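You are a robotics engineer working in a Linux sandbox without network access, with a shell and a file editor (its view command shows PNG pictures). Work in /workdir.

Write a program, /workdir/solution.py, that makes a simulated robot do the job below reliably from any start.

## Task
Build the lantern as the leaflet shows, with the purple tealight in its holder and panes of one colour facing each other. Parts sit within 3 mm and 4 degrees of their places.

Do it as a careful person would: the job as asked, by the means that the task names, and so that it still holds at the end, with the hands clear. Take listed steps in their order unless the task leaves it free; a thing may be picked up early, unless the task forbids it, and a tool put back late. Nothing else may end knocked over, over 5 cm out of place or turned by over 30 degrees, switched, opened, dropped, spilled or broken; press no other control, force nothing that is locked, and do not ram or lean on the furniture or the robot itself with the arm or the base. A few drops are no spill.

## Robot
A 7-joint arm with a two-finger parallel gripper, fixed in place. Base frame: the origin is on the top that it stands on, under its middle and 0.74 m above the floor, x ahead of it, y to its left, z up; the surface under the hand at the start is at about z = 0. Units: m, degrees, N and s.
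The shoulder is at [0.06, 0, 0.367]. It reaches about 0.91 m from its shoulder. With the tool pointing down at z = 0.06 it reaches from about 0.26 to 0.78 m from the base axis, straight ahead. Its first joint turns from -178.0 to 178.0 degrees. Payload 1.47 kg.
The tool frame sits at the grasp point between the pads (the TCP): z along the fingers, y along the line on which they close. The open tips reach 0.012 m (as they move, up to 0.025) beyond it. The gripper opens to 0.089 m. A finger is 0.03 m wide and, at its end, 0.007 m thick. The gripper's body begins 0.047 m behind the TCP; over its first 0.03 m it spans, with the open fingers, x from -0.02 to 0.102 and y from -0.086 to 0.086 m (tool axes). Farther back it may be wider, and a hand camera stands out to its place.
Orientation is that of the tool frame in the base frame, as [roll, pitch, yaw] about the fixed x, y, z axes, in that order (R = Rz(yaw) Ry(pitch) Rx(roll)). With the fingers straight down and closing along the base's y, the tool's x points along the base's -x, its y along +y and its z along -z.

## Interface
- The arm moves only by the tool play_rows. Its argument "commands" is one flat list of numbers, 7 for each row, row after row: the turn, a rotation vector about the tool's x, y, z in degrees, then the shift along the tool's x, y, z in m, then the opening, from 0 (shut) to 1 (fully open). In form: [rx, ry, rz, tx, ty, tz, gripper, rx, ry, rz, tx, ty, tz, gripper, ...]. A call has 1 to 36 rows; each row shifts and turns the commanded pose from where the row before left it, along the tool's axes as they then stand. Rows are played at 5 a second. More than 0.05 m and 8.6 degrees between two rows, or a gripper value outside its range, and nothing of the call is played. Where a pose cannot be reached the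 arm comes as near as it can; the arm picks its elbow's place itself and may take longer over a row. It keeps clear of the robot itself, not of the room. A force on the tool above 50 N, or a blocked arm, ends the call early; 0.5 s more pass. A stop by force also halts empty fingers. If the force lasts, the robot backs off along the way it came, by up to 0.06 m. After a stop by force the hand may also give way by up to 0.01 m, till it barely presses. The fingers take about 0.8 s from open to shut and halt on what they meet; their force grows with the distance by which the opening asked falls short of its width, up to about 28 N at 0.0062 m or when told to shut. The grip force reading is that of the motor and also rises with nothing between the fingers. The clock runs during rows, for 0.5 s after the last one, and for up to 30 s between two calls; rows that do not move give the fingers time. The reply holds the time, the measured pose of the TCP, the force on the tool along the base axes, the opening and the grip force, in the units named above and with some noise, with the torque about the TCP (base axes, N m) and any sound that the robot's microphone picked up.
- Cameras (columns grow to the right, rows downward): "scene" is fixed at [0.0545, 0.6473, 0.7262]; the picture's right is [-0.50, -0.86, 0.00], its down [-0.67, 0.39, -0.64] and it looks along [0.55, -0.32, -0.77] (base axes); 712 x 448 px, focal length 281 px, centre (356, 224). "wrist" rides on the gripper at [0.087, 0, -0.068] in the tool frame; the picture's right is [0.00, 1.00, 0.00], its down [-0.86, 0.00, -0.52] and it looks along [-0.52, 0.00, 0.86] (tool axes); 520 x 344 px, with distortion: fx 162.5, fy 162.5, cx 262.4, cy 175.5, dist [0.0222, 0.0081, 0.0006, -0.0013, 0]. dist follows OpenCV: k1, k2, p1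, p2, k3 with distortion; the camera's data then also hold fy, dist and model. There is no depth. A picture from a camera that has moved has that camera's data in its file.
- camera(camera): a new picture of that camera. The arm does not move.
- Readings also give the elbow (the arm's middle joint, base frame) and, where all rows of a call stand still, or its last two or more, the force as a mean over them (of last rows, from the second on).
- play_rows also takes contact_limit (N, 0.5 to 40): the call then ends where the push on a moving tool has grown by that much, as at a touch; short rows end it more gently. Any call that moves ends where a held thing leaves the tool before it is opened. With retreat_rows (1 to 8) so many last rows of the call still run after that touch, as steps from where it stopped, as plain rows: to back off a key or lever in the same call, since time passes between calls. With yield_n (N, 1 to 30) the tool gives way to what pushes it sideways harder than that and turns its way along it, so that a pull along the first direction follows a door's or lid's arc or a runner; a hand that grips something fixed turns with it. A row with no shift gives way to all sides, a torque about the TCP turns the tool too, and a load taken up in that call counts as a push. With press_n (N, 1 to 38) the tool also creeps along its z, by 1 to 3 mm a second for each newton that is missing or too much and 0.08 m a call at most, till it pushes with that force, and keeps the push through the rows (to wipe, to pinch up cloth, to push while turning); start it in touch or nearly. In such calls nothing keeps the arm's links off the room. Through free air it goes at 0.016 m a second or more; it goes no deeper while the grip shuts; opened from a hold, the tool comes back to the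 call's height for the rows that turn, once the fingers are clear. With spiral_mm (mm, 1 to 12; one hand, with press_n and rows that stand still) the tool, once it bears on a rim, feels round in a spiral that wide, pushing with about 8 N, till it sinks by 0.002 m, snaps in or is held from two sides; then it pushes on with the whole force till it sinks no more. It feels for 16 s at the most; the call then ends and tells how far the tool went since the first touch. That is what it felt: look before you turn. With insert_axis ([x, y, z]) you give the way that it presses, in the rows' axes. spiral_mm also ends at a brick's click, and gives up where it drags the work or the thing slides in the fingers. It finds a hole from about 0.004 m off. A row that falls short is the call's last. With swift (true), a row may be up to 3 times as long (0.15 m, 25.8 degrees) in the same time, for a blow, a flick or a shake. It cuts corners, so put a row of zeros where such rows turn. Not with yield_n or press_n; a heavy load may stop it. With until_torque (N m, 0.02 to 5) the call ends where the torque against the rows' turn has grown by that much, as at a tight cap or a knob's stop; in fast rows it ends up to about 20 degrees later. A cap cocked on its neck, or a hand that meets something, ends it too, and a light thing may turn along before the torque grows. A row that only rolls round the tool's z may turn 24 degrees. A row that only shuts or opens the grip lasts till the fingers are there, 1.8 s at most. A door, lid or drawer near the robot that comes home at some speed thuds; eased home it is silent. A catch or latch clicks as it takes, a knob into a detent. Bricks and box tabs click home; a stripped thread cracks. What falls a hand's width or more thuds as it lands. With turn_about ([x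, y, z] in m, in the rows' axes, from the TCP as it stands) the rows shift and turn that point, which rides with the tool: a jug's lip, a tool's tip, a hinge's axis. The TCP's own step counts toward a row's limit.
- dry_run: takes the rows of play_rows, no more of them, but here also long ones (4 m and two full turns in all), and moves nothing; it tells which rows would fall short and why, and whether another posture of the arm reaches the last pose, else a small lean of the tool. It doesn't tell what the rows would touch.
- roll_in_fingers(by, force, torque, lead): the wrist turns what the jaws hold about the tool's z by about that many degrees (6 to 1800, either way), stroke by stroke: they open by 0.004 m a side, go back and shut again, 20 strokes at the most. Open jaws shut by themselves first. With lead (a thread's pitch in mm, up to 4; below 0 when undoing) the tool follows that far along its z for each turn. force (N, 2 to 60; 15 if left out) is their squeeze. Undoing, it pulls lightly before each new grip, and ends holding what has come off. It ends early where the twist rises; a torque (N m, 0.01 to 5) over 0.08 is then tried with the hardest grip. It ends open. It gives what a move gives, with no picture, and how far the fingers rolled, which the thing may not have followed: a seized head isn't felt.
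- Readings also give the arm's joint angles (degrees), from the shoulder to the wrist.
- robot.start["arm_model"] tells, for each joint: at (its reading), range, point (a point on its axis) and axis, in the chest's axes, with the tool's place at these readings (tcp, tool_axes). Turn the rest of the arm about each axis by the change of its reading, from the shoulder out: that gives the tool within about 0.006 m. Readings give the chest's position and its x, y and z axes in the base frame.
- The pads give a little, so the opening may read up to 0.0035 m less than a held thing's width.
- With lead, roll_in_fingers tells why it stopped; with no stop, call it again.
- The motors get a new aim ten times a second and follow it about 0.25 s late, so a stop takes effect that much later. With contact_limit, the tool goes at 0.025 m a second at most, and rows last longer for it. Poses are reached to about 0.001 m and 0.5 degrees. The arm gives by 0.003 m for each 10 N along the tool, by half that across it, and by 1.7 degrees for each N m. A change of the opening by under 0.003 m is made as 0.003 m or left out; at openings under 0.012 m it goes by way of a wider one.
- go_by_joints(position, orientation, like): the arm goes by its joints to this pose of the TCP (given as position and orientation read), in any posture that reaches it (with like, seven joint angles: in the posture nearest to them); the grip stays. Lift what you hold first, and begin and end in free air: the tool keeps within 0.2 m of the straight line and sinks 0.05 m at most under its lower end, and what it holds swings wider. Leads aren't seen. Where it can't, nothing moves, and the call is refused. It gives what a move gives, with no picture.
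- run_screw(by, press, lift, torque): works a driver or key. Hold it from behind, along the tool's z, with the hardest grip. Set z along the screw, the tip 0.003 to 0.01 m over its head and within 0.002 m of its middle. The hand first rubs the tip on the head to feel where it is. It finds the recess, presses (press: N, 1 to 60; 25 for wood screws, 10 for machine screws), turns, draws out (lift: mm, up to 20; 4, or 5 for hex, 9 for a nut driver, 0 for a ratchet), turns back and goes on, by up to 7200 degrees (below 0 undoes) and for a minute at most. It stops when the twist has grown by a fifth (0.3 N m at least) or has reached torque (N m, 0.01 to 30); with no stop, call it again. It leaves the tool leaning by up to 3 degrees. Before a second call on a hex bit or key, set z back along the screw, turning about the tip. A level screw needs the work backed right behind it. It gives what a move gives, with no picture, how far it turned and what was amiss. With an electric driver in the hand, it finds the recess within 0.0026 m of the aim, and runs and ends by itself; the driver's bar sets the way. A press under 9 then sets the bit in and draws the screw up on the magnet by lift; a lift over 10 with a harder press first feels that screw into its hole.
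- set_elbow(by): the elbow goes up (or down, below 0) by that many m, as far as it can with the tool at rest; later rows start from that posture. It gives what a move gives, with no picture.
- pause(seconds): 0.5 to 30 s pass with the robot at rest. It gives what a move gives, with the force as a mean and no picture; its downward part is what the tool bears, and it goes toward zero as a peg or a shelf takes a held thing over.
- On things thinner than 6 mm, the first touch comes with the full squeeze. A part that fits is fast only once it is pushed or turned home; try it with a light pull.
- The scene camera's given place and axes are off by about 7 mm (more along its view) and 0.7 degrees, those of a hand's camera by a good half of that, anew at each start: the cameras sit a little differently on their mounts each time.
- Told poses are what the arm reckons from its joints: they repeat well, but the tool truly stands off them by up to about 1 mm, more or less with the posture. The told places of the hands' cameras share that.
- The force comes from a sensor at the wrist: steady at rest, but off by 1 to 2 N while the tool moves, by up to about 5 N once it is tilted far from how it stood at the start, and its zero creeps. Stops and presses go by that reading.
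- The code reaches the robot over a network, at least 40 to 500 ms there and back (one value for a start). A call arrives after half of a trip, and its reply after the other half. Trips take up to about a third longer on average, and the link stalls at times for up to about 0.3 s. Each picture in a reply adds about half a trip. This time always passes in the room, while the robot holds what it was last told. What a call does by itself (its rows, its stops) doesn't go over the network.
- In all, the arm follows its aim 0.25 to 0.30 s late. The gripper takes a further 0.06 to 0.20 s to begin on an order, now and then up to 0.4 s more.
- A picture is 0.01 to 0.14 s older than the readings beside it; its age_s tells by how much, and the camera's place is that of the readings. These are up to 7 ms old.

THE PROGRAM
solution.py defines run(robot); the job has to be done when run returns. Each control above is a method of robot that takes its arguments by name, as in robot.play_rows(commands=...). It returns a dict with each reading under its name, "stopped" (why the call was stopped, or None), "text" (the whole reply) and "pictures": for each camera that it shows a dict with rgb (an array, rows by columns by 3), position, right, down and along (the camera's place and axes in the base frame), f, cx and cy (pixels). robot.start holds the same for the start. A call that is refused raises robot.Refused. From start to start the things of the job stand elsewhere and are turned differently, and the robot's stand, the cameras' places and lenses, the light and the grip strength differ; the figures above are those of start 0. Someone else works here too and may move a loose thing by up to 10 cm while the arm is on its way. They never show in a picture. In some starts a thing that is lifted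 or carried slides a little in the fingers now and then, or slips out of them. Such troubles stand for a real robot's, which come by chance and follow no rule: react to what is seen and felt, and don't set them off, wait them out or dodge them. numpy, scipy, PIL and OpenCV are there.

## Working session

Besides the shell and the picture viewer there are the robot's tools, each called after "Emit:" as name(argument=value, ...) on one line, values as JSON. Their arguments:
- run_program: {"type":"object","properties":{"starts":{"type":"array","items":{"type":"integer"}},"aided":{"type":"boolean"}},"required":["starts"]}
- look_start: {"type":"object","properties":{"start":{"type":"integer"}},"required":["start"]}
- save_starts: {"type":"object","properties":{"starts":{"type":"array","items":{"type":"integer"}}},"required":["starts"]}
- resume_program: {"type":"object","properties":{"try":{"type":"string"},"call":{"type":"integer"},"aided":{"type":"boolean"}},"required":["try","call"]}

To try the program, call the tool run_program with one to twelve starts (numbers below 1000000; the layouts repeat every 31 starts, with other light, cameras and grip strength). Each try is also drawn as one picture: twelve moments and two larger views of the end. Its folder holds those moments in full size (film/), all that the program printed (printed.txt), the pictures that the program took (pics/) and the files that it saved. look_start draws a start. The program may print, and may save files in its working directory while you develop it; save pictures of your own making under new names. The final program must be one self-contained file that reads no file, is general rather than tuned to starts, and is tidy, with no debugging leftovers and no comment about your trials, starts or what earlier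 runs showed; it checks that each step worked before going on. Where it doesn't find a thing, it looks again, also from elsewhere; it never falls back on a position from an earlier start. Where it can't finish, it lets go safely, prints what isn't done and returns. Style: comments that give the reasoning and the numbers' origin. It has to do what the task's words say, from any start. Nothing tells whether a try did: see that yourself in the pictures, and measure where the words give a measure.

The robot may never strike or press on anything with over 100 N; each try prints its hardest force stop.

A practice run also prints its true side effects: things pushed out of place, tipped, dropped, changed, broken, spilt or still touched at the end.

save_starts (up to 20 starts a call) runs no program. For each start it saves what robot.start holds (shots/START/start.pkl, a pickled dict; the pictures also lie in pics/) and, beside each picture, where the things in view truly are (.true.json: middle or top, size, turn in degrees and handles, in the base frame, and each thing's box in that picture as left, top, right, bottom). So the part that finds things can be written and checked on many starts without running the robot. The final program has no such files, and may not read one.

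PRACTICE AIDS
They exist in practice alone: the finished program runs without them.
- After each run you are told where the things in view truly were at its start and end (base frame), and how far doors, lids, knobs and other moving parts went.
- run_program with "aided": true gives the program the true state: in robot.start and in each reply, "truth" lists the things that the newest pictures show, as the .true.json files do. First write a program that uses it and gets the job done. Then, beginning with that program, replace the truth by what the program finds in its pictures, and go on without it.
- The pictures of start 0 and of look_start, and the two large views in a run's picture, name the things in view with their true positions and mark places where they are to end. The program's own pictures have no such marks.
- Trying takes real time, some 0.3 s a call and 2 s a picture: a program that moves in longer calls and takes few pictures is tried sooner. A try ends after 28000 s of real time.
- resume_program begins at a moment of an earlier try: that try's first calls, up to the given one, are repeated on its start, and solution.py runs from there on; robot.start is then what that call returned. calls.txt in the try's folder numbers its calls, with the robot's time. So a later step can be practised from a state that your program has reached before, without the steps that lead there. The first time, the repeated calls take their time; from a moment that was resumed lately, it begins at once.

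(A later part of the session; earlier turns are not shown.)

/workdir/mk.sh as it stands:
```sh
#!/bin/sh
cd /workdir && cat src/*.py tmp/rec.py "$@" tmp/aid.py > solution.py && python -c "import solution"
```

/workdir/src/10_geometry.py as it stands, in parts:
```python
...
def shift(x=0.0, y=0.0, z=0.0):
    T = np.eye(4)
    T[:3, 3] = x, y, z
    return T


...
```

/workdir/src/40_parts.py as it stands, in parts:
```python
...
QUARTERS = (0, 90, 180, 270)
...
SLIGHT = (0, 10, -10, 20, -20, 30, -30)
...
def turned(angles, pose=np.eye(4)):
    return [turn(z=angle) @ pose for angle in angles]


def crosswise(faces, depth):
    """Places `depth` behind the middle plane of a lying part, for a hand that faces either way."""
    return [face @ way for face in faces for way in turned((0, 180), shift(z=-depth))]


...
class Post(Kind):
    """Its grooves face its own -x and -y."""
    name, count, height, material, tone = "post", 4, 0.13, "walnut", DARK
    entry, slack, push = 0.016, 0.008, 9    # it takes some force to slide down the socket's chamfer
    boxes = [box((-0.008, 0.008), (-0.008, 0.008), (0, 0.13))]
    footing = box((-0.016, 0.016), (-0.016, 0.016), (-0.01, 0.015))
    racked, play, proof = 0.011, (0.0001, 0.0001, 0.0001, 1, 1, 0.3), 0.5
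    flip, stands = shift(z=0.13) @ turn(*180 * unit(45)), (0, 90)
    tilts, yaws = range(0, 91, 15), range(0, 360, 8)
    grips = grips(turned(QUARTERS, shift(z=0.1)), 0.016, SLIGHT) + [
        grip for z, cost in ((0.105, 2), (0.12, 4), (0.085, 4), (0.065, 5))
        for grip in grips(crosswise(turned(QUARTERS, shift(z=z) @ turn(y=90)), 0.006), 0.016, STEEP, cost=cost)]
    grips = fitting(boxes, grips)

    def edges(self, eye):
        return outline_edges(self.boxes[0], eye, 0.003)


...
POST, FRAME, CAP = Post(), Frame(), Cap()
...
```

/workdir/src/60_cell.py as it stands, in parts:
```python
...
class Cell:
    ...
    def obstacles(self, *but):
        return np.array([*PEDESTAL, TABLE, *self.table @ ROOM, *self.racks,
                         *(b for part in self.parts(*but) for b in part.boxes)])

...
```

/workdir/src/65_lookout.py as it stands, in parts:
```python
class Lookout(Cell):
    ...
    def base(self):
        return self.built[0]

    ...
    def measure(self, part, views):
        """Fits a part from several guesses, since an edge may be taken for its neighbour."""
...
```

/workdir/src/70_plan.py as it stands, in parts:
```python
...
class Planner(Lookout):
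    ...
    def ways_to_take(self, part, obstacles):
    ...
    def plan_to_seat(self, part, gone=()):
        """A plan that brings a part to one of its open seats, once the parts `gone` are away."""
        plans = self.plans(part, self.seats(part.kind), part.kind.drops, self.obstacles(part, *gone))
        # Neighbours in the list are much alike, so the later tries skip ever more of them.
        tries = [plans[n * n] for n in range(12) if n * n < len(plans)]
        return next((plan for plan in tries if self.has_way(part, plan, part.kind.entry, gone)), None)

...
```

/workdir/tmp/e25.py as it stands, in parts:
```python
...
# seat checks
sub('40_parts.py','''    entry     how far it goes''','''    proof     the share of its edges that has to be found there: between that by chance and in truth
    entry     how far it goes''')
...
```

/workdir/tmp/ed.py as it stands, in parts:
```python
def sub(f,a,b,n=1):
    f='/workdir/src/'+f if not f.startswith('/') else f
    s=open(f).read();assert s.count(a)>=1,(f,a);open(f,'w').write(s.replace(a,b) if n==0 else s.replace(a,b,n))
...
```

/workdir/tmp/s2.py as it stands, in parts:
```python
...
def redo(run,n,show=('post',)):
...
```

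```bash
cd /workdir && cat src/80_job.py; cat tmp/drop.py tmp/rec.py tmp/aid.py
```

```text
# --------------------------------------------------------------------------
# The job
# --------------------------------------------------------------------------

SETBACKS, SETBACKS_IN_A_ROW = 24, 9     # after so many, the job is given up
BUMP = 10       # N; five times what the force reading is off by on the move
# Where to feel for a seat, in mm along and across the jaws' faces. The jaws centre a part
# between them, so it is less sure along them. At BESIDE every part lands on its seat's rim.
BESIDE = (6, 6)
FEELING = [(0, 0), BESIDE, (0, 0), (1.5, 0), (-1.5, 0), (0, 1.5), (0, -1.5), (3, 0), (-3, 0), (1.5, 1.5),
           (-1.5, -1.5), (1.5, -1.5), (-1.5, 1.5), (4.5, 0), (-4.5, 0), (0, 3), (0, -3), (6, 0), (-6, 0)]


class Job(Planner):

    def __init__(self, robot):
        super().__init__(robot)
        self.taken_from = None

    def holding(self):
        """The pads give by up to 3.5 mm; shut on nothing, the jaws read under 1 mm."""
        return self.arm.gap > max(0.0012, self.grip.width - 0.005)

    def feel(self, T, step, force):
        """Goes to T in short rows, unless something is touched first; returns whether it was."""
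        stopped = self.arm.line(T, step, contact_limit=force)
        if self.held and not self.holding():
            raise Trouble(f"the {self.held.kind.name} has slipped out of the fingers")
        return bool(stopped)

    def reach(self, T, gap, name):
        """Brings the fingers, that far open, to T."""
        self.arm.grip(gap)
        if not self.travel(T, contact_limit=BUMP):
            raise Trouble(f"there is no clear way to the {name}")

    def pick(self, part, plan):
        arm, kind, grip = self.arm, part.kind, plan.grip
        T = plan.pose @ grip.pose
        note("pick", kind.name, "tool lean", 180 - lean(T), "in part", 180 - lean(grip.pose), "at target", 180 - lean(plan.target @ grip.pose), "drop", plan.drop)
        self.reach(hover(T), grip.opening, kind.name)
        self.expect(part)
        self.missed.append(T)
        self.grip = grip
        if self.feel(T, 0.003, 6):
            raise Trouble(f"the fingers met something beside the {kind.name}")
        arm.settle(T)
        off = inverse(T) @ arm.pose
        if clearance(T @ hand_boxes(grip.width)[FINGERS], self.obstacles(part)) < MM and lean(plan.pose) > 80:
            # For a flat pane, feel what it lies on; the tips come forward as they close.
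            self.feel(shift(z=-0.006) @ T, 0.0005, 3)
            self.move(shift(z=fingertip(grip.width) - fingertip(grip.opening) + 0.0002) @ arm.aim)
        unloaded = arm.load
        arm.grip(0)
        note("  gripped", arm.gap * 1000, off[:3, 3] * 1000, rotvec(off), (arm.load - unloaded) * (1, 1, 1, 10, 10, 10))
        if not self.holding() or arm.gap > grip.width + 0.003:
            raise Trouble(f"the jaws did not close on the {kind.name} as they should")
        if self.racked_poses(part):
            self.draw_out(part, unloaded)
            self.taken.append(Part(kind, plan.pose))
        self.missed.pop()
        self.loose.remove(part)
        self.held, self.taken_from = part, plan.pose
        # The jaws have centred the part; along their faces it lies as the tool's pose tells.
        self.grip = grip._replace(pose=grip.pose @ shift(off[0, 3], 0, off[2, 3]) @ turn(y=rotvec(off)[1]))
        self.check(arm.line(hover(arm.aim, kind.lift - (arm.aim - T)[2, 3]), step=0.004))

    def draw_out(self, part, unloaded):
        """Starts a part out of its slot. Held askew it would bind there, and lift its board."""
        arm = self.arm
        for _ in range(8):
            twist = (arm.load - unloaded)[5]
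            if abs(twist) < 0.06:       # N m; three times the reading's noise
                break
            self.move(shift(*part.middle) @ turn(z=0.5 * np.sign(twist)) @ shift(*-part.middle) @ arm.aim)
        gripped = arm.aim
        for height in (0.006, 0.016):
            self.check(arm.line(hover(gripped, height), step=0.002))
            note("  drawn", _, (arm.load - unloaded) * (1, 1, 1, 10, 10, 10))
            if (arm.load - unloaded)[2] < -2.2:     # a pane weighs 0.8 N, and a board 3.5 N or more
                arm.line(gripped, step=0.002, contact_limit=BUMP)
                raise Trouble(f"the {part.kind.name} binds in its slot")

    def carry(self, T):
        if not self.holding():
            raise Trouble(f"the {self.held.kind.name} has slipped out of the fingers")
        if not self.travel(T, contact_limit=BUMP):
            raise Trouble(f"there is no clear way for the {self.held.kind.name}")

    def lower(self, mouth, seat, press):
        """Lowers the held part by way of `mouth` until it touches; returns its height over `seat`.

        It is aimed `press` deeper than the seat, so that it stops by touch.
        """
        arm, kind, grip = self.arm, self.held.kind, self.grip.pose
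        above, entered, near, end = (shift(z=z) @ T @ grip for z, T in (
            (0.008, mouth), (-0.005, mouth), (0.008, seat), (-press, seat)))
        touched = self.feel(shift(z=(arm.aim - above)[2, 3]) @ above, 0.003, 5) or self.feel(above, 0.003, 5)
        if not touched:
            arm.settle(above, point=inverse(grip)[:3, 3])
        for T, step, force in ((entered, 0.001, kind.push), (near, 0.003, 9), (end, 0.001, kind.push)):
            if not touched and T[2, 3] < arm.aim[2, 3]:
                touched = self.feel(T, step, force)
        if press and not touched:
            raise Trouble(f"the {kind.name} found nothing to rest on")
        return (arm.pose @ inverse(grip) - seat)[2, 3]

    def insert(self, mouth, seat, slack, press=0.02):
        """Brings the held part into its seat, feeling for the way in.

        A part that has slid down in the fingers stops as early as one that has missed its seat.
        So after a miss it is touched on the rim, which tells how far it has slid.
        """
        arm, entry = self.arm, (mouth - seat)[2, 3]
        jaws = bearing((mouth @ self.grip.pose)[:3, 1])
        for along, across in FEELING:
            aside = shift(*MM * (along * unit(jaws + 90) + across * unit(jaws)))
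            height = self.lower(aside @ mouth, aside @ seat, press)
            note("  try", along, across, "height", height * 1000, arm.reading["force"])
            if (along, across) == BESIDE:
                slid = np.clip(height - entry, 0, 0.025)        # no grip is deeper
                self.grip = self.grip._replace(pose=shift(z=slid) @ self.grip.pose)
                height -= slid
            elif height < slack:
                return
            rise = max(0.004, entry + 0.008 + 0.02 * (along == across == 0) - height)
            self.move(shift(z=rise) @ arm.aim)
        raise Trouble(f"the {self.held.kind.name} does not go in")

    def let_go(self, pose=None):
        """Opens the jaws and draws them off the part, which is then taken to lie at `pose`."""
        if pose is not None:
            self.held.pose = pose
            self.loose.append(self.held)
        grip, self.held, self.grip = self.grip, None, None
        self.arm.grip(grip.opening)
        self.move(hover(self.arm.aim))

    def way_in(self, kind, seat):
        """A part's poses at its seat's mouth and in its seat, on the parts as they now stand."""
        mouth = seat.copy()
        if kind in (TEALIGHT, CAP):
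            mouth[:2, 3] = self.built_in(FRAME if kind is CAP else HOLDER)[0].pose[:2, 3]
            seat = mouth
        elif kind is FRAME or isinstance(kind, Pane):
            posts = [inverse(seat) @ part.pose for part in self.built_in(POST)]
            posts = [T for T in posts if kind is FRAME or abs(T[1, 3]) < 0.02]
            # The posts are close to upright by now, so half of what is measured is error.
            feet, tops = (np.array([apply(T, (0, 0, z)) for T in posts]) @ (1, 1j, 0)
                          for z in (0, POST.height / 2))
            note("  tops", (tops - feet).real * 1000, (tops - feet).imag * 1000)
            middle = tops.mean()
            spin = np.angle(np.vdot(feet, tops - middle), deg=True)
            mouth = seat @ shift(middle.real, middle.imag) @ turn(z=spin)
        return shift(z=kind.entry) @ mouth, seat

    def place(self, plan):
        part, kind, target = self.held, self.held.kind, inverse(self.base.pose) @ plan.target
        self.carry(over(plan.target, self.grip, kind.entry))
        self.unsure = [place for place in self.open_places(kind) if distance(place.pose, target) < MM]
        view = self.picture()
        if kind is FRAME or self.grip.width > 0.08:
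            self.measure_held(view)
        # The frame hides the base from a hand that holds the cap.
        self.refit_built(self.built_in(FRAME)[0] if kind is CAP else self.base, [view], least=0.0025)
        mouth, seat = self.way_in(kind, self.base.pose @ target)
        self.insert(mouth, shift(z=plan.drop) @ seat, kind.slack, press=0 if plan.drop else 0.02)
        self.let_go(seat)
        if plan.drop:
            self.push_home(part, plan.drop)
        if kind is CAP:
            # The posts' play lets the frame stand 3 mm aside; it follows the cap to the middle.
            for axis in 0, 1:
                self.pinch(part, self.base.pose @ target, CAP.grips, axis)

    def set_down(self, target):
        kind = self.held.kind
        self.carry(hover(target @ self.grip.pose, kind.lift + 0.01))
        # A slot is 14 mm deep or more; anywhere else, the first touch will do.
        slack = 0.009 if self.racked_poses(Part(kind, target)) else np.inf
        self.insert(shift(z=0.014) @ target, target, slack)
        self.let_go(target)

    def pinch(self, part, pose, choices, axis):
        """Shuts the jaws lightly along an axis of the pose that a part should have, to push it there."""
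        choices = [grip for grip in choices if abs(grip.pose[axis, 1]) > 0.95]
        for grip in self.rated(pose, choices, self.obstacles(part))[:1]:
            note("pinch", part.kind.name, axis)
            T = pose @ grip.pose
            self.reach(hover(T, 0.03), grip.opening, part.kind.name)
            self.grip = grip
            if not self.feel(T, 0.002, 5):
                self.arm.settle(T)
                self.arm.grip(grip.width + 0.0005)
            self.let_go()

    def straighten_posts(self):
        """A pane can leave a post leaning by up to 3 degrees; a light pinch at the top rights it."""
        choices = grips(turned(QUARTERS, shift(z=POST.height - 0.006)), 0.016, SLIGHT)     # over the panes
        for _ in range(2):
            pinched = False
            for post in self.built_in(POST):
                upright = self.base.pose @ post.place.pose
                off = apply(inverse(upright) @ post.pose, (0, 0, POST.height))[:2]
                # The tops are measured to about 1 mm, and the grooves' mouths take up 2 mm.
                for axis in np.flatnonzero(np.abs(off) > (0.0012 if self.stuck else 0.0022)):
                    self.pinch(post, upright, choices, axis)
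                    pinched = True
            if not pinched:
                return
            self.check_lantern()
            if self.open_places(POST):
                raise Trouble("a post has left its socket")

    def push_home(self, pane, height):
        """Follows a pane down its grooves with the shut fingertips, in case it has stuck on the way."""
        choices = grips(turned(QUARTERS, shift(z=pane.kind.height)), 0.0, SLIGHT, spare=0.0)
        for grip in self.rated(pane.pose, choices, self.obstacles(pane))[:1]:
            T = pane.pose @ grip.pose
            self.reach(hover(T, height + 0.015), 0.0, pane.kind.name)
            self.feel(T, 0.003, 6)
            note("  pushed home", (self.arm.pose - T)[2, 3] * 1000)
            self.move(hover(self.arm.aim))

    def set_aside(self, part):
        """Moves a part to where it is easier to take; returns False if there is no way to."""
        plan = self.plan_set_down(part)
        if plan:
            self.pick(part, plan)
            self.set_down(plan.target)
        return bool(plan)

    def clear_round(self, part):
        other = self.in_the_way(part)
        if other:
            self.inspect(other)
        return other and self.set_aside(other)

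    def drag(self, part):
        """Draws a fallen part away from what it lies against; the pads grip better than the table."""
        plan = self.plan_drag(part)
        if plan:
            arm, (T, step) = self.arm, plan
            note("drag", part.kind.name, "lean", 180 - lean(T), step[:3, 3] * 1000)
            self.reach(hover(T), 0.0, part.kind.name)
            if self.feel(shift(z=-0.008) @ T, 0.002, 4):
                arm.line(step @ arm.aim, step=0.003, press_n=5, insert_axis=(-T[2, :3]).tolist())
                note("  dragged", (arm.pose - step @ T)[:3, 3] * 1000, arm.reading["force"], arm.reading["stopped"])
                arm.aim, part.pose = arm.pose, step @ part.pose
            self.move(hover(arm.aim))
        return bool(plan)

    def choose(self, parts):
        """One of the parts and a plan to seat it. While none has one, things are moved to get one."""
        for _ in range(6):
            for part in parts:
                plan = self.inspect(part) and self.plan_to_seat(part)
                if plan:
                    return part, plan
            if not any(move(part) for move in (self.set_aside, self.drag, self.clear_round) for part in parts):
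                break
        raise Trouble(f"there is no way to bring a {parts[0].kind.name} to its place")

    def build_in(self, kind):
        """Brings one part of a step to its place, and sees that it sits there."""
        # The nearest first, since it may lie on the lantern; another if that keeps failing.
        parts = sorted((part for part in self.loose if type(part.kind) is type(kind)),
                       key=lambda part: np.linalg.norm(part.middle - self.base.middle))
        if not parts:
            raise Trouble(f"one {kind.name} was not found")
        if kind is FRAME or isinstance(kind, Pane):
            self.straighten_posts()
        first = self.stuck // 2 % len(parts)
        part, plan = self.choose(parts[first:] + parts[:first])
        self.pick(part, plan)
        self.place(plan)
        self.check_lantern()
        if self.unsure:
            raise Trouble(f"the {self.unsure[0].kind.name} is not seen in its place")

    def free_hand(self):
        """Puts back what is still held, or else lowers it onto what is below, and opens the jaws."""
        if self.held and self.holding():
            try:
                self.set_down(self.taken_from)
            except Trouble as trouble:
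                print(f"Could not put it back: {trouble}.")
                if self.held and self.holding():
                    self.feel(shift(z=-self.arm.aim[2, 3]) @ self.arm.aim, 0.002, 4)
        if self.grip:
            self.let_go()

    def build(self):
        """After any setback the hand is freed and the table looked over anew, from other places."""
        for setback in range(SETBACKS):
            try:
                self.free_hand() if setback else self.arm.stand_up()
                self.survey(stagger=(0, 12, -12)[setback % 3])
                while self.open_places():
                    self.build_in(self.open_places()[0].kind)
                return
            except (Trouble, self.robot.Refused) as trouble:
                print(f"Setback: {trouble}.")
                note("SETBACK", trouble)
                self.stuck += 1
                if self.stuck == SETBACKS_IN_A_ROW:
                    return

    def withdraw(self):
        try:
            self.free_hand()
            self.travel(self.eased(self.arm.aim, 0.32))
        except (Trouble, self.robot.Refused) as trouble:
            print(f"Could not withdraw: {trouble}.")


def run(robot):
    job = Job(robot)
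    job.build()
    job.withdraw()
    left = [place.kind.name for place in job.open_places()]
    print(f"Not done; still to go in: {', '.join(left)}." if left else "The lantern is built.")
# dev only: lets go of parts on purpose, to practise getting them back
SETBACKS, SETBACKS_IN_A_ROW = 40, 5
DROP = dict(P={'holder': .35, 'tealight': .35, 'post': .4, 'orange pane': .4, 'green pane': .4, 'top frame': .5, 'cap': .6}, f=None, seen=set(), salt=0)
_carry, _swing = Job.carry, Arm.swing
def carry(self, T):
    key = (self.held.kind.name, len(self.built))
    if 'rng' not in DROP: DROP['rng'] = np.random.default_rng(int(self.robot.start['pictures']['wrist']['rgb'].sum()) + DROP['salt'])
    rng = DROP['rng']; DROP['f'] = None
    if key not in DROP['seen'] and rng.random() < DROP['P'][key[0]]:
        DROP['f'] = 0.0 if rng.random() < .35 else rng.uniform(0, .95)
    DROP['seen'].add(key)
    return _carry(self, T)
def swing(self, T, first, last, hop_size):
    f, DROP['f'] = DROP['f'], None
    if f is None: return _swing(self, T, first, last, hop_size)
    mid = first + f * (last - first)
    if f: _swing(self, self.kinematics.forward(mid)[0], first, mid, hop_size)
    self.grip(self.gap + .012); self.grip(self.gap); self.line(shift(z=.04) @ self.aim); self.grip(0)
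    note('DROPPED at', f, self.pose[:3, 3] * 1000)
    return 'dropped on purpose'
Job.carry, Arm.swing = carry, swing


class Recorder:
    def __init__(s, robot):
        s._r = robot; s.start = robot.start; s.Refused = robot.Refused; s.log = [("start", {}, robot.start)]
    def __getattr__(s, name):
        def call(**kw):
            try: r = getattr(s._r, name)(**kw)
            except s.Refused as e:
                s.log.append((name, kw, str(e))); raise
            s.log.append((name, kw, r if name == "camera" else {k: v for k, v in r.items() if k != "pictures"})); return r
        return call
    def save(s):
        import pickle
        blob = pickle.dumps(s.log)
        for i in range(0, len(blob), 38000000): open("log.%02d" % (i // 38000000), "wb").write(blob[i:i + 38000000])

NOTES=[]
def note(*a):
    f=lambda v: ('%.2f'%v if isinstance(v,float) else '['+' '.join('%.1f'%x for x in np.ravel(v))+']' if isinstance(v,(np.ndarray,list)) else str(v))
    NOTES.append('%d '%(len(REC.log)-1)+' '.join(f(v) for v in a))
KINDS={'lantern base':BASE,'candle holder':HOLDER,'purple tealight':TEALIGHT,'corner post':POST,'top frame':FRAME,'chimney cap':CAP,'orange pane':ORANGE,'green pane':GREEN,'post board':BOARD,'pane board':BOARD,'lantern leaflet':LEAFLET}
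def err(part):
    if not hasattr(REC,'log'): return ''
    """estimate less the truth, from the newest pictures that show the part"""
    best=None;n=0
    for name,kw,r in REC.log[::-1]:
        if name!='camera': continue
        n+=1
        for t in r.get('truth',[]):
            if KINDS.get(t['name']) is part.kind and t.get('size'):
                d=(part.middle-t['centre'])*1000
                if best is None or np.linalg.norm(d)<np.linalg.norm(best[0])-1: best=d,t
        if n>=8 or (best and np.linalg.norm(best[0])<20): break
    if not best: return '<L%.0f>'%lean(part.pose)
    d,t=best
    return '<%.0f %.0f %.0f L%.0f/%d%s>'%(*(d.round()+0),lean(part.pose),t['tilt'],' y%.1f'%wrap(bearing(part.pose[:3,0])-t['yaw'],360 if part.kind is POST else 90) if part.kind.alike is not ALL_ROUND and lean(part.pose)<20 else '')
_run=run
def run(robot):
    global REC
    import traceback,time
    REC=Recorder(robot)
    try: _run(REC)
    except Exception as e:
        note(traceback.format_exc()[-900:]);print(NOTES[-1])
    finally:
        note('cpu',time.process_time());REC.save();open('notes.txt','w').write('\n'.join(NOTES)+'\n')
```

```bash
cd /workdir/tmp && cat sv.py; ls sv_* | wc -l; cat s2.py state.py replay.py r1.py r5.py; cat ed.py; df -h /workdir | tail -1; du -sh /workdir
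```

```text
"""all logged surveys, found anew with the present code; prints what is wrong"""
from groups import *
import time
G=Volume.__init__.__globals__;G.update(note=lambda *a:None,err=lambda p:'')
def surveys_of(d):
    f='/workdir/tmp/sv_%s.pkl'%os.path.basename(d)
    if not os.path.exists(f):
        V,e,L=runlog(d,mount_of(d));out=[];keys=sorted(V);last=None
        for c in [int(l.split()[0]) for l in open(d+'/notes.txt') if 'found base' in l]:
            ks=[k for k in keys if k<=c][-8:];ks=[k for k in ks if abs(V[k].tool[2,3]-.35)<.003]
            truth=[]
            for k in ks:
                for t in V[k].truth:
                    if t['name'] in KIND and not any(t['name']==u['name'] and np.linalg.norm(np.subtract(t['centre'],u['centre']))<.01 for u in truth): truth.append(t)
            sig=sorted((t['name'],*np.round(t['centre'],2)) for t in truth)
            if sig==last: continue
            last=sig
            for k in ks: V[k].rgb=V[k].rgb.astype(np.uint8)
            out.append((c,[V[k].__dict__ for k in ks],truth))
        pickle.dump((L[0][2],out),open(f,'wb'))
    start,out=pickle.load(open(f,'rb'))
    for c,ds,truth in out:
        vs=[]
        for x in ds:
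            v=View.__new__(View);v.__dict__.update(x);v.rgb=v.rgb.astype(np.float32);vs.append(v)
        yield c,start,vs,truth
def one(d):
  for c,start,vs,truth in surveys_of(d):
    class R: pass
    R.start=start;j=Job(R);t0=time.time()
    B=tpose([t for t in truth if 'base' in t['name']][0]);j.built=[Part(BASE,B)];left=[]
    for ang in (0,90):
        ok=[t for t in truth if t['name']=='orange pane' and np.linalg.norm(apply(inverse(B@turn(z=ang)),t['centre'])*(1,0,1)-(0,0,.0785))<.005]
        if ok: B=B@turn(z=ang);j.base.pose=B;break
    for t in truth:
        if 'base' in t['name']: continue
        pl=[p for p in j.open_places(KIND[t['name']]) if np.linalg.norm(Part(p.kind,B@p.pose).middle-t['centre'])<.004]
        if pl: j.built.append(Part(pl[0].kind,B@pl[0].pose,pl[0]))
        else: left.append(t)
    vol=Volume(vs,j.table,("slate","paper","pine","table"),PEDESTAL);leaf=vol.find(LEAFLET,1);j.fixed=leaf+vol.find(BOARD,2)
    vol=Volume(vs,j.table,list({p.kind.material for p in j.places}),[*PEDESTAL,*opaque(leaf)]);j.find_loose(vol,leaf);bad=[]
    for t in left:
        e=min([np.linalg.norm(p.middle-t['centre']) for p in j.loose if p.kind is KIND[t['name']]]+[9])
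        if e>.009: bad.append('%s %s tilt%d e%.0f'%(t['name'],t['centre'],t['tilt'],e*1000))
    print(d[-11:],c,len(left),'%.0fs'%(time.time()-t0),bad,flush=True)
if __name__=='__main__':
    import multiprocessing as mp
    cv2.setNumThreads(1)
    with mp.Pool(2) as p: p.map(one,sorted(sum((glob.glob('/workdir/runs/'+a) for a in sys.argv[1:]),[])),1)
16
"""surveys of a resumed run, redone with the present code"""
from state import *
import time
def redo(run,n,show=('post',)):
    j=load('%s_%d'%(run,n));V,e,L=runlog('/workdir/runs/'+run,j.mount_error)
    ks=[k for k in sorted(V) if k<=n and abs(V[k].tool[2,3]-.35)<.003][-8:];views=[V[k] for k in ks]
    truth=[t for v in views for t in v.truth if t.get('size')]
    def err(p):
        ts=[t for t in truth if t['name'].endswith(p.kind.name)]
        if not ts: return str(p.middle*1000)+' L%.0f'%lean(p.pose)
        t=min(ts,key=lambda t:np.linalg.norm(p.middle-t['centre']));return '%s L%.0f/%d'%(((p.middle-t['centre'])*1000).round(),lean(p.pose),t['tilt'])
    Job.__init__.__globals__.update(note=lambda *a:print(*a) if a[0]=='found' and a[1] in show else None,err=err)
    t0=time.time();j.look_over_table=lambda s:views;j.check_lantern=lambda s:None
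    try: j.survey(0)
    except Trouble as t: print(t)
    print('%.0fs'%(time.time()-t0));return j,V,err
if __name__=='__main__':
    for n in (29,58): redo('024_start37',n)
from data import *
import data
def load(name,quiet=True):
    s=pickle.load(open('/workdir/tmp/state_%s.pkl'%name,'rb'))
    class R:
        start=s['start']
    Job.__init__.__globals__.update(note=(lambda *a:None) if quiet else print,err=lambda p:'')
    j=Job(R);K={k.name:k for k in (LEAFLET,BOARD,BASE,HOLDER,TEALIGHT,POST,FRAME,CAP,ORANGE,GREEN)}
    j.arm.reading,j.arm.aim,j.table,j.racks,j.spots=s['reading'],s['aim'],s['table'],s['racks'],s['spots'];j.mount_error[:]=s['mount'];j.clutter=LOW;j.heaps=s.get("heaps",[])
    for k in ('fixed','loose','built'): setattr(j,k,[Part(K[n],T,None if i is None else j.places[i]) for n,T,i in s[k]])
    return j
"""replays a log through the dev build that made it, up to call N, and keeps the job's state"""
import sys,pickle,importlib.util,numpy as np
from loadlog import loadlog
class Stop(BaseException): pass
class Fake:
    class Refused(Exception): pass
    def __init__(s,L,n): s.L=L;s.i=0;s.n=n;s.start=L[0][2];s.log=L[:1]
    def __getattr__(s,name):
        if name.startswith('_'): raise AttributeError(name)
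        def call(**kw):
            s.i+=1
            if s.i>s.n: raise Stop
            n,k,r=s.L[s.i];assert n==name,(s.i,n,name);s.log=s.L[:s.i+1]
            if isinstance(r,str): raise s.Refused(r)
            return r
        return call
def plain(o,memo):
    """state without class references, so that newer code can load it"""
    return o
if __name__=='__main__':
    run,n=sys.argv[1],int(sys.argv[2])
    spec=importlib.util.spec_from_file_location('sol','/workdir/runs/%s/solution.py'%run);S=importlib.util.module_from_spec(spec);sys.modules['sol']=S;spec.loader.exec_module(S)
    L=loadlog('/workdir/runs/'+run);r=Fake(L,n);S.REC=r
    job=S.Job(r)
    try: job.build()
    except Stop: pass
    P=lambda ps:[(p.kind.name,p.pose,job.places.index(p.place) if p.place else None) for p in ps]
    pickle.dump(dict(start=r.start,reading=job.arm.reading,aim=job.arm.aim,table=job.table,mount=job.mount_error,racks=job.racks,spots=job.spots,heaps=getattr(job,"heaps",[]),fixed=P(job.fixed),loose=P(job.loose),built=P(job.built)),open('/workdir/tmp/state_%s_%d.pkl'%(run,n),'wb'))
    print('\n'.join(S.NOTES[-3:]))
from state import *
import collections
def why(j,T,grip,obs):
    hand=hand_boxes(grip.opening)
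    hands=np.array([T@hand_boxes(grip.width),T@hand,hover(T,.02)@hand,hover(T)@hand])
    f=[clearance(hands[:,FINGERS],[o]) for o in obs];b=[clearance(np.delete(hands[1:],FINGERS,1),[o]) for o in obs]
    q=j.kinematics.solve(T)
    return 'f%.1f(%d) b%.1f(%d) ik%s'%(min(f)*1000,np.argmin(f),min(b)*1000,np.argmin(b),None if q is None else j.elbow_room(q,obs))
if __name__=='__main__':
    j=load(sys.argv[1]);part=min((p for p in j.loose if 20<lean(p.pose)<160),key=lambda p:p.middle[2])
    obs=j.obstacles(part);print(part.pose,len(obs),len(j.racks),[(p.kind.name,len(p.boxes)) for p in j.parts(part)])
    for pose,g in itertools.product(part.poses,part.kind.grips):
        T=pose@g.pose
        if T[2,2]<-.4: print(T[:3,3],'lean %.0f'%(180-lean(T)),'head %.0f'%bearing(T[:3,0]),g.width,why(j,T,g,obs),'%.1f'%j.strain(T,g,obs))
from r4 import *
for n in ('021_start37_573','021_start37_341','021_start31_654','020_start9_770','020_start9_274'):
    j=load(n)
    for part in [p for p in j.loose if 20<lean(p.pose)<160]:
        if n=='021_start37_341': part.pose=j.usual_poses(part)[-2][0]
        t0=time.time();r=j.plan_drag(part)
        print(n,'in leaflet frame',[apply(inverse(j.fixed[0].pose)@part.pose,(0,0,z))*1000 for z in (0,.13)],None if r is None else ('lean %.0f'%(180-lean(r[0])),apply(inverse(part.pose),r[0][:3,3])[2],apply(inverse(j.fixed[0].pose),r[0][:3,3]),j.fixed[0].pose[:3,:3].T@r[1][:3,3]),'%.0fs'%(time.time()-t0))
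        if r: part.pose=r[1]@part.pose;show(j,part)
def sub(f,a,b,n=1):
    f='/workdir/src/'+f if not f.startswith('/') else f
    s=open(f).read();assert s.count(a)>=1,(f,a);open(f,'w').write(s.replace(a,b) if n==0 else s.replace(a,b,n))
def block(f,a,b,new):
    f='/workdir/src/'+f
    s=open(f).read();i=s.index(a);j=s.index(b,i+1) if b else len(s);open(f,'w').write(s[:i]+new+s[j:])
/dev/vda        252G  2.2G   79G   3% /
822M	/workdir
```

```bash
cd /workdir/tmp && ls sv_*; export OMP_NUM_THREADS=1; timeout 570 python sv.py $(ls sv_*.pkl | sed 's/sv_//; s/.pkl//') 2>&1 | tail -60
```

```text
sv_019_start0.pkl
sv_019_start1.pkl
sv_019_start12.pkl
sv_019_start15.pkl
sv_019_start2.pkl
sv_019_start3.pkl
sv_019_start5.pkl
sv_019_start6.pkl
sv_020_start10.pkl
sv_020_start11.pkl
sv_020_start13.pkl
sv_020_start14.pkl
sv_020_start4.pkl
sv_020_start7.pkl
sv_020_start8.pkl
sv_020_start9.pkl
/019_start0 23 12 36s []
/019_start1 23 12 37s []
/019_start0 700 2 5s []
/019_start1 328 7 32s []
019_start12 26 12 36s []
/019_start1 416 7 32s []
/019_start1 933 0 4s []
019_start12 517 10 36s []
019_start12 985 6 26s []
019_start15 24 12 37s []
019_start15 731 2 5s []
/019_start2 19 12 36s []
/019_start3 22 12 35s []
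/019_start5 23 12 33s []
/019_start5 677 1 4s []
/019_start6 19 12 35s []
020_start10 19 12 37s []
020_start11 20 12 35s []
020_start10 471 3 15s []
020_start10 527 3 12s []
020_start11 290 7 32s []
020_start10 607 3 16s []
020_start13 23 12 39s []
020_start14 21 12 38s []
020_start14 241 8 30s []
/020_start4 19 12 38s []
/020_start7 20 12 40s []
/020_start8 25 12 39s []
/020_start8 633 2 6s []
/020_start9 19 12 36s []
/020_start9 105 11 35s []
/020_start9 257 9 32s []
/020_start9 409 8 27s []
/020_start9 563 7 26s []
```

```bash
cd /workdir/tmp && cat r4.py data.py | head -80; python - <<'E'
from ed import *
sub('40_parts.py','''    grips = grips(turned(QUARTERS, shift(z=0.1)), 0.016, SLIGHT) + [
        grip for z, cost''','''    # From above; the same with the pads' edges only, where it leans on another post; and crosswise.
    grips = [grip for x, cost in ((0, 0), (0.011, 6), (-0.011, 6))
             for grip in grips(turned(QUARTERS, shift(x, 0, 0.1)), 0.016, SLIGHT, cost=cost)] + [
        grip for z, cost''')
E
cd .. && ./mk.sh && cd tmp && cat > t1.py <<'E'
from s2 import *
j,V,err=redo('024_start37',58)
part=min((p for p in j.loose if p.kind is POST),key=lambda p:np.linalg.norm(p.middle-j.base.middle))
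ks=[k for k in sorted(V) if k>58];print(ks)
j.measure(part,[V[k] for k in ks[:3]]);print(err(part))
print(len(j.ways_to_take(part,j.obstacles(part))))
p=j.plan_to_seat(part);print(p)
E
OMP_NUM_THREADS=1 python t1.py
```

```text
from r1 import *
import time
print(len(POST.grips),len(ORANGE.grips),len(FRAME.grips))
def show(j,part):
    t0=time.time();p=j.plan_to_seat(part);w='seat'
    if not p: p=j.plan_set_down(part);w='down'
    if p: T=p.pose@p.grip.pose;print(w,'lean %.0f/%.0f'%(180-lean(T),180-lean(p.target@p.grip.pose)),'cost',p.grip.cost,'open',p.grip.opening,'drop',p.drop,'%.0fs'%(time.time()-t0))
    else: print('NONE','%.0fs'%(time.time()-t0))
    return p
if __name__=='__main__':
  for n in ('020_start9_770','020_start9_274','020_start10_540'):
    j=load(n);part=min((p for p in j.loose if 20<lean(p.pose)<160),key=lambda p:p.middle[2]);j.racks=j.racks[-14:];show(j,part)
  for n in range(16):
    j=load('L%d'%n)
    for pl in j.places[:-2]:
        j.loose.remove([p for p in j.loose if p.kind is pl.kind][0]);j.built.append(Part(pl.kind,j.base.pose@pl.pose,pl))
    print(n,end=' ');show(j,[p for p in j.loose if p.kind is FRAME][0])
import sys;sys.path.insert(0,'/workdir/tmp')
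import pickle,glob,os
from loadlog import loadlog
def load_src(*names):
    g={}
    fs=sorted(glob.glob('/workdir/src/*.py'))
    for f in fs: exec(compile(open(f).read(),f,'exec'),g)
    return g
globals().update(load_src())
from show import sheet
np.set_printoptions(precision=2,suppress=True,linewidth=170)
def tool_of(r):
    T=shift(*r['position']);T[:3,:3]=Rotation.from_euler('xyz',r['orientation'],degrees=True).as_matrix();return T
def dataset(d):
    L=loadlog(d);tags=dict((i,t) for t,i in L[-1][1]);truth=L[-1][2]
    err=np.zeros(6);V={}
    for i,(n,kw,r) in enumerate(L[:-1]):
        if 'position' in r: last=r
        if i in tags: V.setdefault(tags[i],[]).append(View(r['pictures']['wrist'],tool_of(last),last['finger_gap'],err))
    return V,truth,err,L
DS=sorted(glob.glob('/workdir/runs/008_*')+glob.glob('/workdir/runs/009_*'),key=lambda s:int(s.split('start')[1]))
def bgr(v): return v.rgb[:,:,::-1].astype(np.uint8).copy()
KIND={'lantern base':BASE,'candle holder':HOLDER,'purple tealight':TEALIGHT,'corner post':POST,'top frame':FRAME,'chimney cap':CAP,'orange pane':ORANGE,'green pane':GREEN}
def tpose(t):
    k=KIND[t['name']];return shift(*t['centre'])@turn(z=t['yaw'])@shift(z=-k.height/2)
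def tboxes(truth,skip=None): return [tpose(t)@b for t in truth if t['name'] in KIND and t is not skip and 'pane' not in t['name'] for b in KIND[t['name']].boxes]
def calib(V,truth):
    t=[t for t in truth if t['name']=='lantern base'][0]
    return fit(BASE,tpose(t),V['base'],[.01,.01,.0002,.05,.05,5],tboxes(truth,t),(10,6,4,3,2,1.5,1.5),None,[.003,.003,.007]+[.4]*3)
def crop(v,k,T,half=40,z=4,draw=True,others=()):
    c=v.project(apply(T,[0,0,k.height/2]));M=np.array([[z,0,z*(half-c[0])],[0,z,z*(half-c[1])]],float)
    im=cv2.warpAffine(bgr(v),M,(int(2*half*z),)*2,flags=cv2.INTER_CUBIC)
    if draw:
        rows=k.edges(apply(inverse(T),v.eye));rows=rows[v.sees(apply(T,rows[:,:3]),others)]
        for p in v.project(apply(T,rows[:,:3])): cv2.circle(im,tuple(np.round((M@[*p,1])*16).astype(int)),16,(255,255,0),-1,cv2.LINE_AA,4)
    return im
def runlog(d,err=None):
    """views by call number, with the truth of each"""
    L=loadlog(d);err=np.zeros(6) if err is None else err;V={}
    for i,(n,kw,r) in enumerate(L):
        if isinstance(r,str): continue
        if 'position' in r: last=r
        if n=='camera' and 'wrist' in r['pictures']:
            V[i]=View(r['pictures']['wrist'],tool_of(last),last['finger_gap'],err);V[i].truth=r.get('truth',[]);V[i].joints=np.array(last['joint angles'])
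    return V,err,L
def named(v,n): return [t for t in v.truth if t['name'].endswith(n)]
def surveys():
    out=[]
    for d in sorted(glob.glob('/workdir/runs/00[89]_*')+glob.glob('/workdir/runs/01[12]_*')):
        L=loadlog(d);err=np.zeros(6);vs=[];truth={}
        for n,kw,r in L:
            if not isinstance(r,dict): continue
            if 'position' in r: last=r
            if n=='camera':
                vs.append(View(r['pictures']['wrist'],tool_of(last),last['finger_gap'],err))
            for t in r.get('truth',[]):
                if 'size' in t: truth[(t['name'],tuple(t['centre']))]=t
            if len(vs)==3: break
        out.append((os.path.basename(d),vs,list(truth.values())))
    return out
def survey_of(d,first=0,n=8):
    V,err,L=runlog(d);keys=[k for k in V if k>=first][:n];truth={}
    for k in keys:
found post 0.20323215 [ 0. -1.  0.] L0/0
found post 0.19867449 [-0. -2.  0.] L0/0
found post 0.24093749 [1. 1. 1.] L15/15
38s
[59, 61, 65, 69, 73, 75]
[0. 0. 0.] L15/15
1
Plan(pose=array([[-0.04, -0.97,  0.26,  0.26],
       [ 1.  , -0.04,  0.  ,  0.01],
       [ 0.01,  0.26,  0.97,  0.  ],
       [ 0.  ,  0.  ,  0.  ,  1.  ]]), grip=Grip(pose=array([[-0.  , -1.  , -0.  ,  0.  ],
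       [-0.98,  0.  , -0.17,  0.01],
       [ 0.17,  0.  , -0.98,  0.13],
       [ 0.  ,  0.  ,  0.  ,  1.  ]]), width=0.016, opening=0.036000000000000004, cost=7.0), target=array([[ 1.  , -0.02,  0.  ,  0.39],
       [ 0.02,  1.  ,  0.  ,  0.1 ],
       [-0.  , -0.  ,  1.  ,  0.01],
       [ 0.  ,  0.  ,  0.  ,  1.  ]]), drop=0.0)
```

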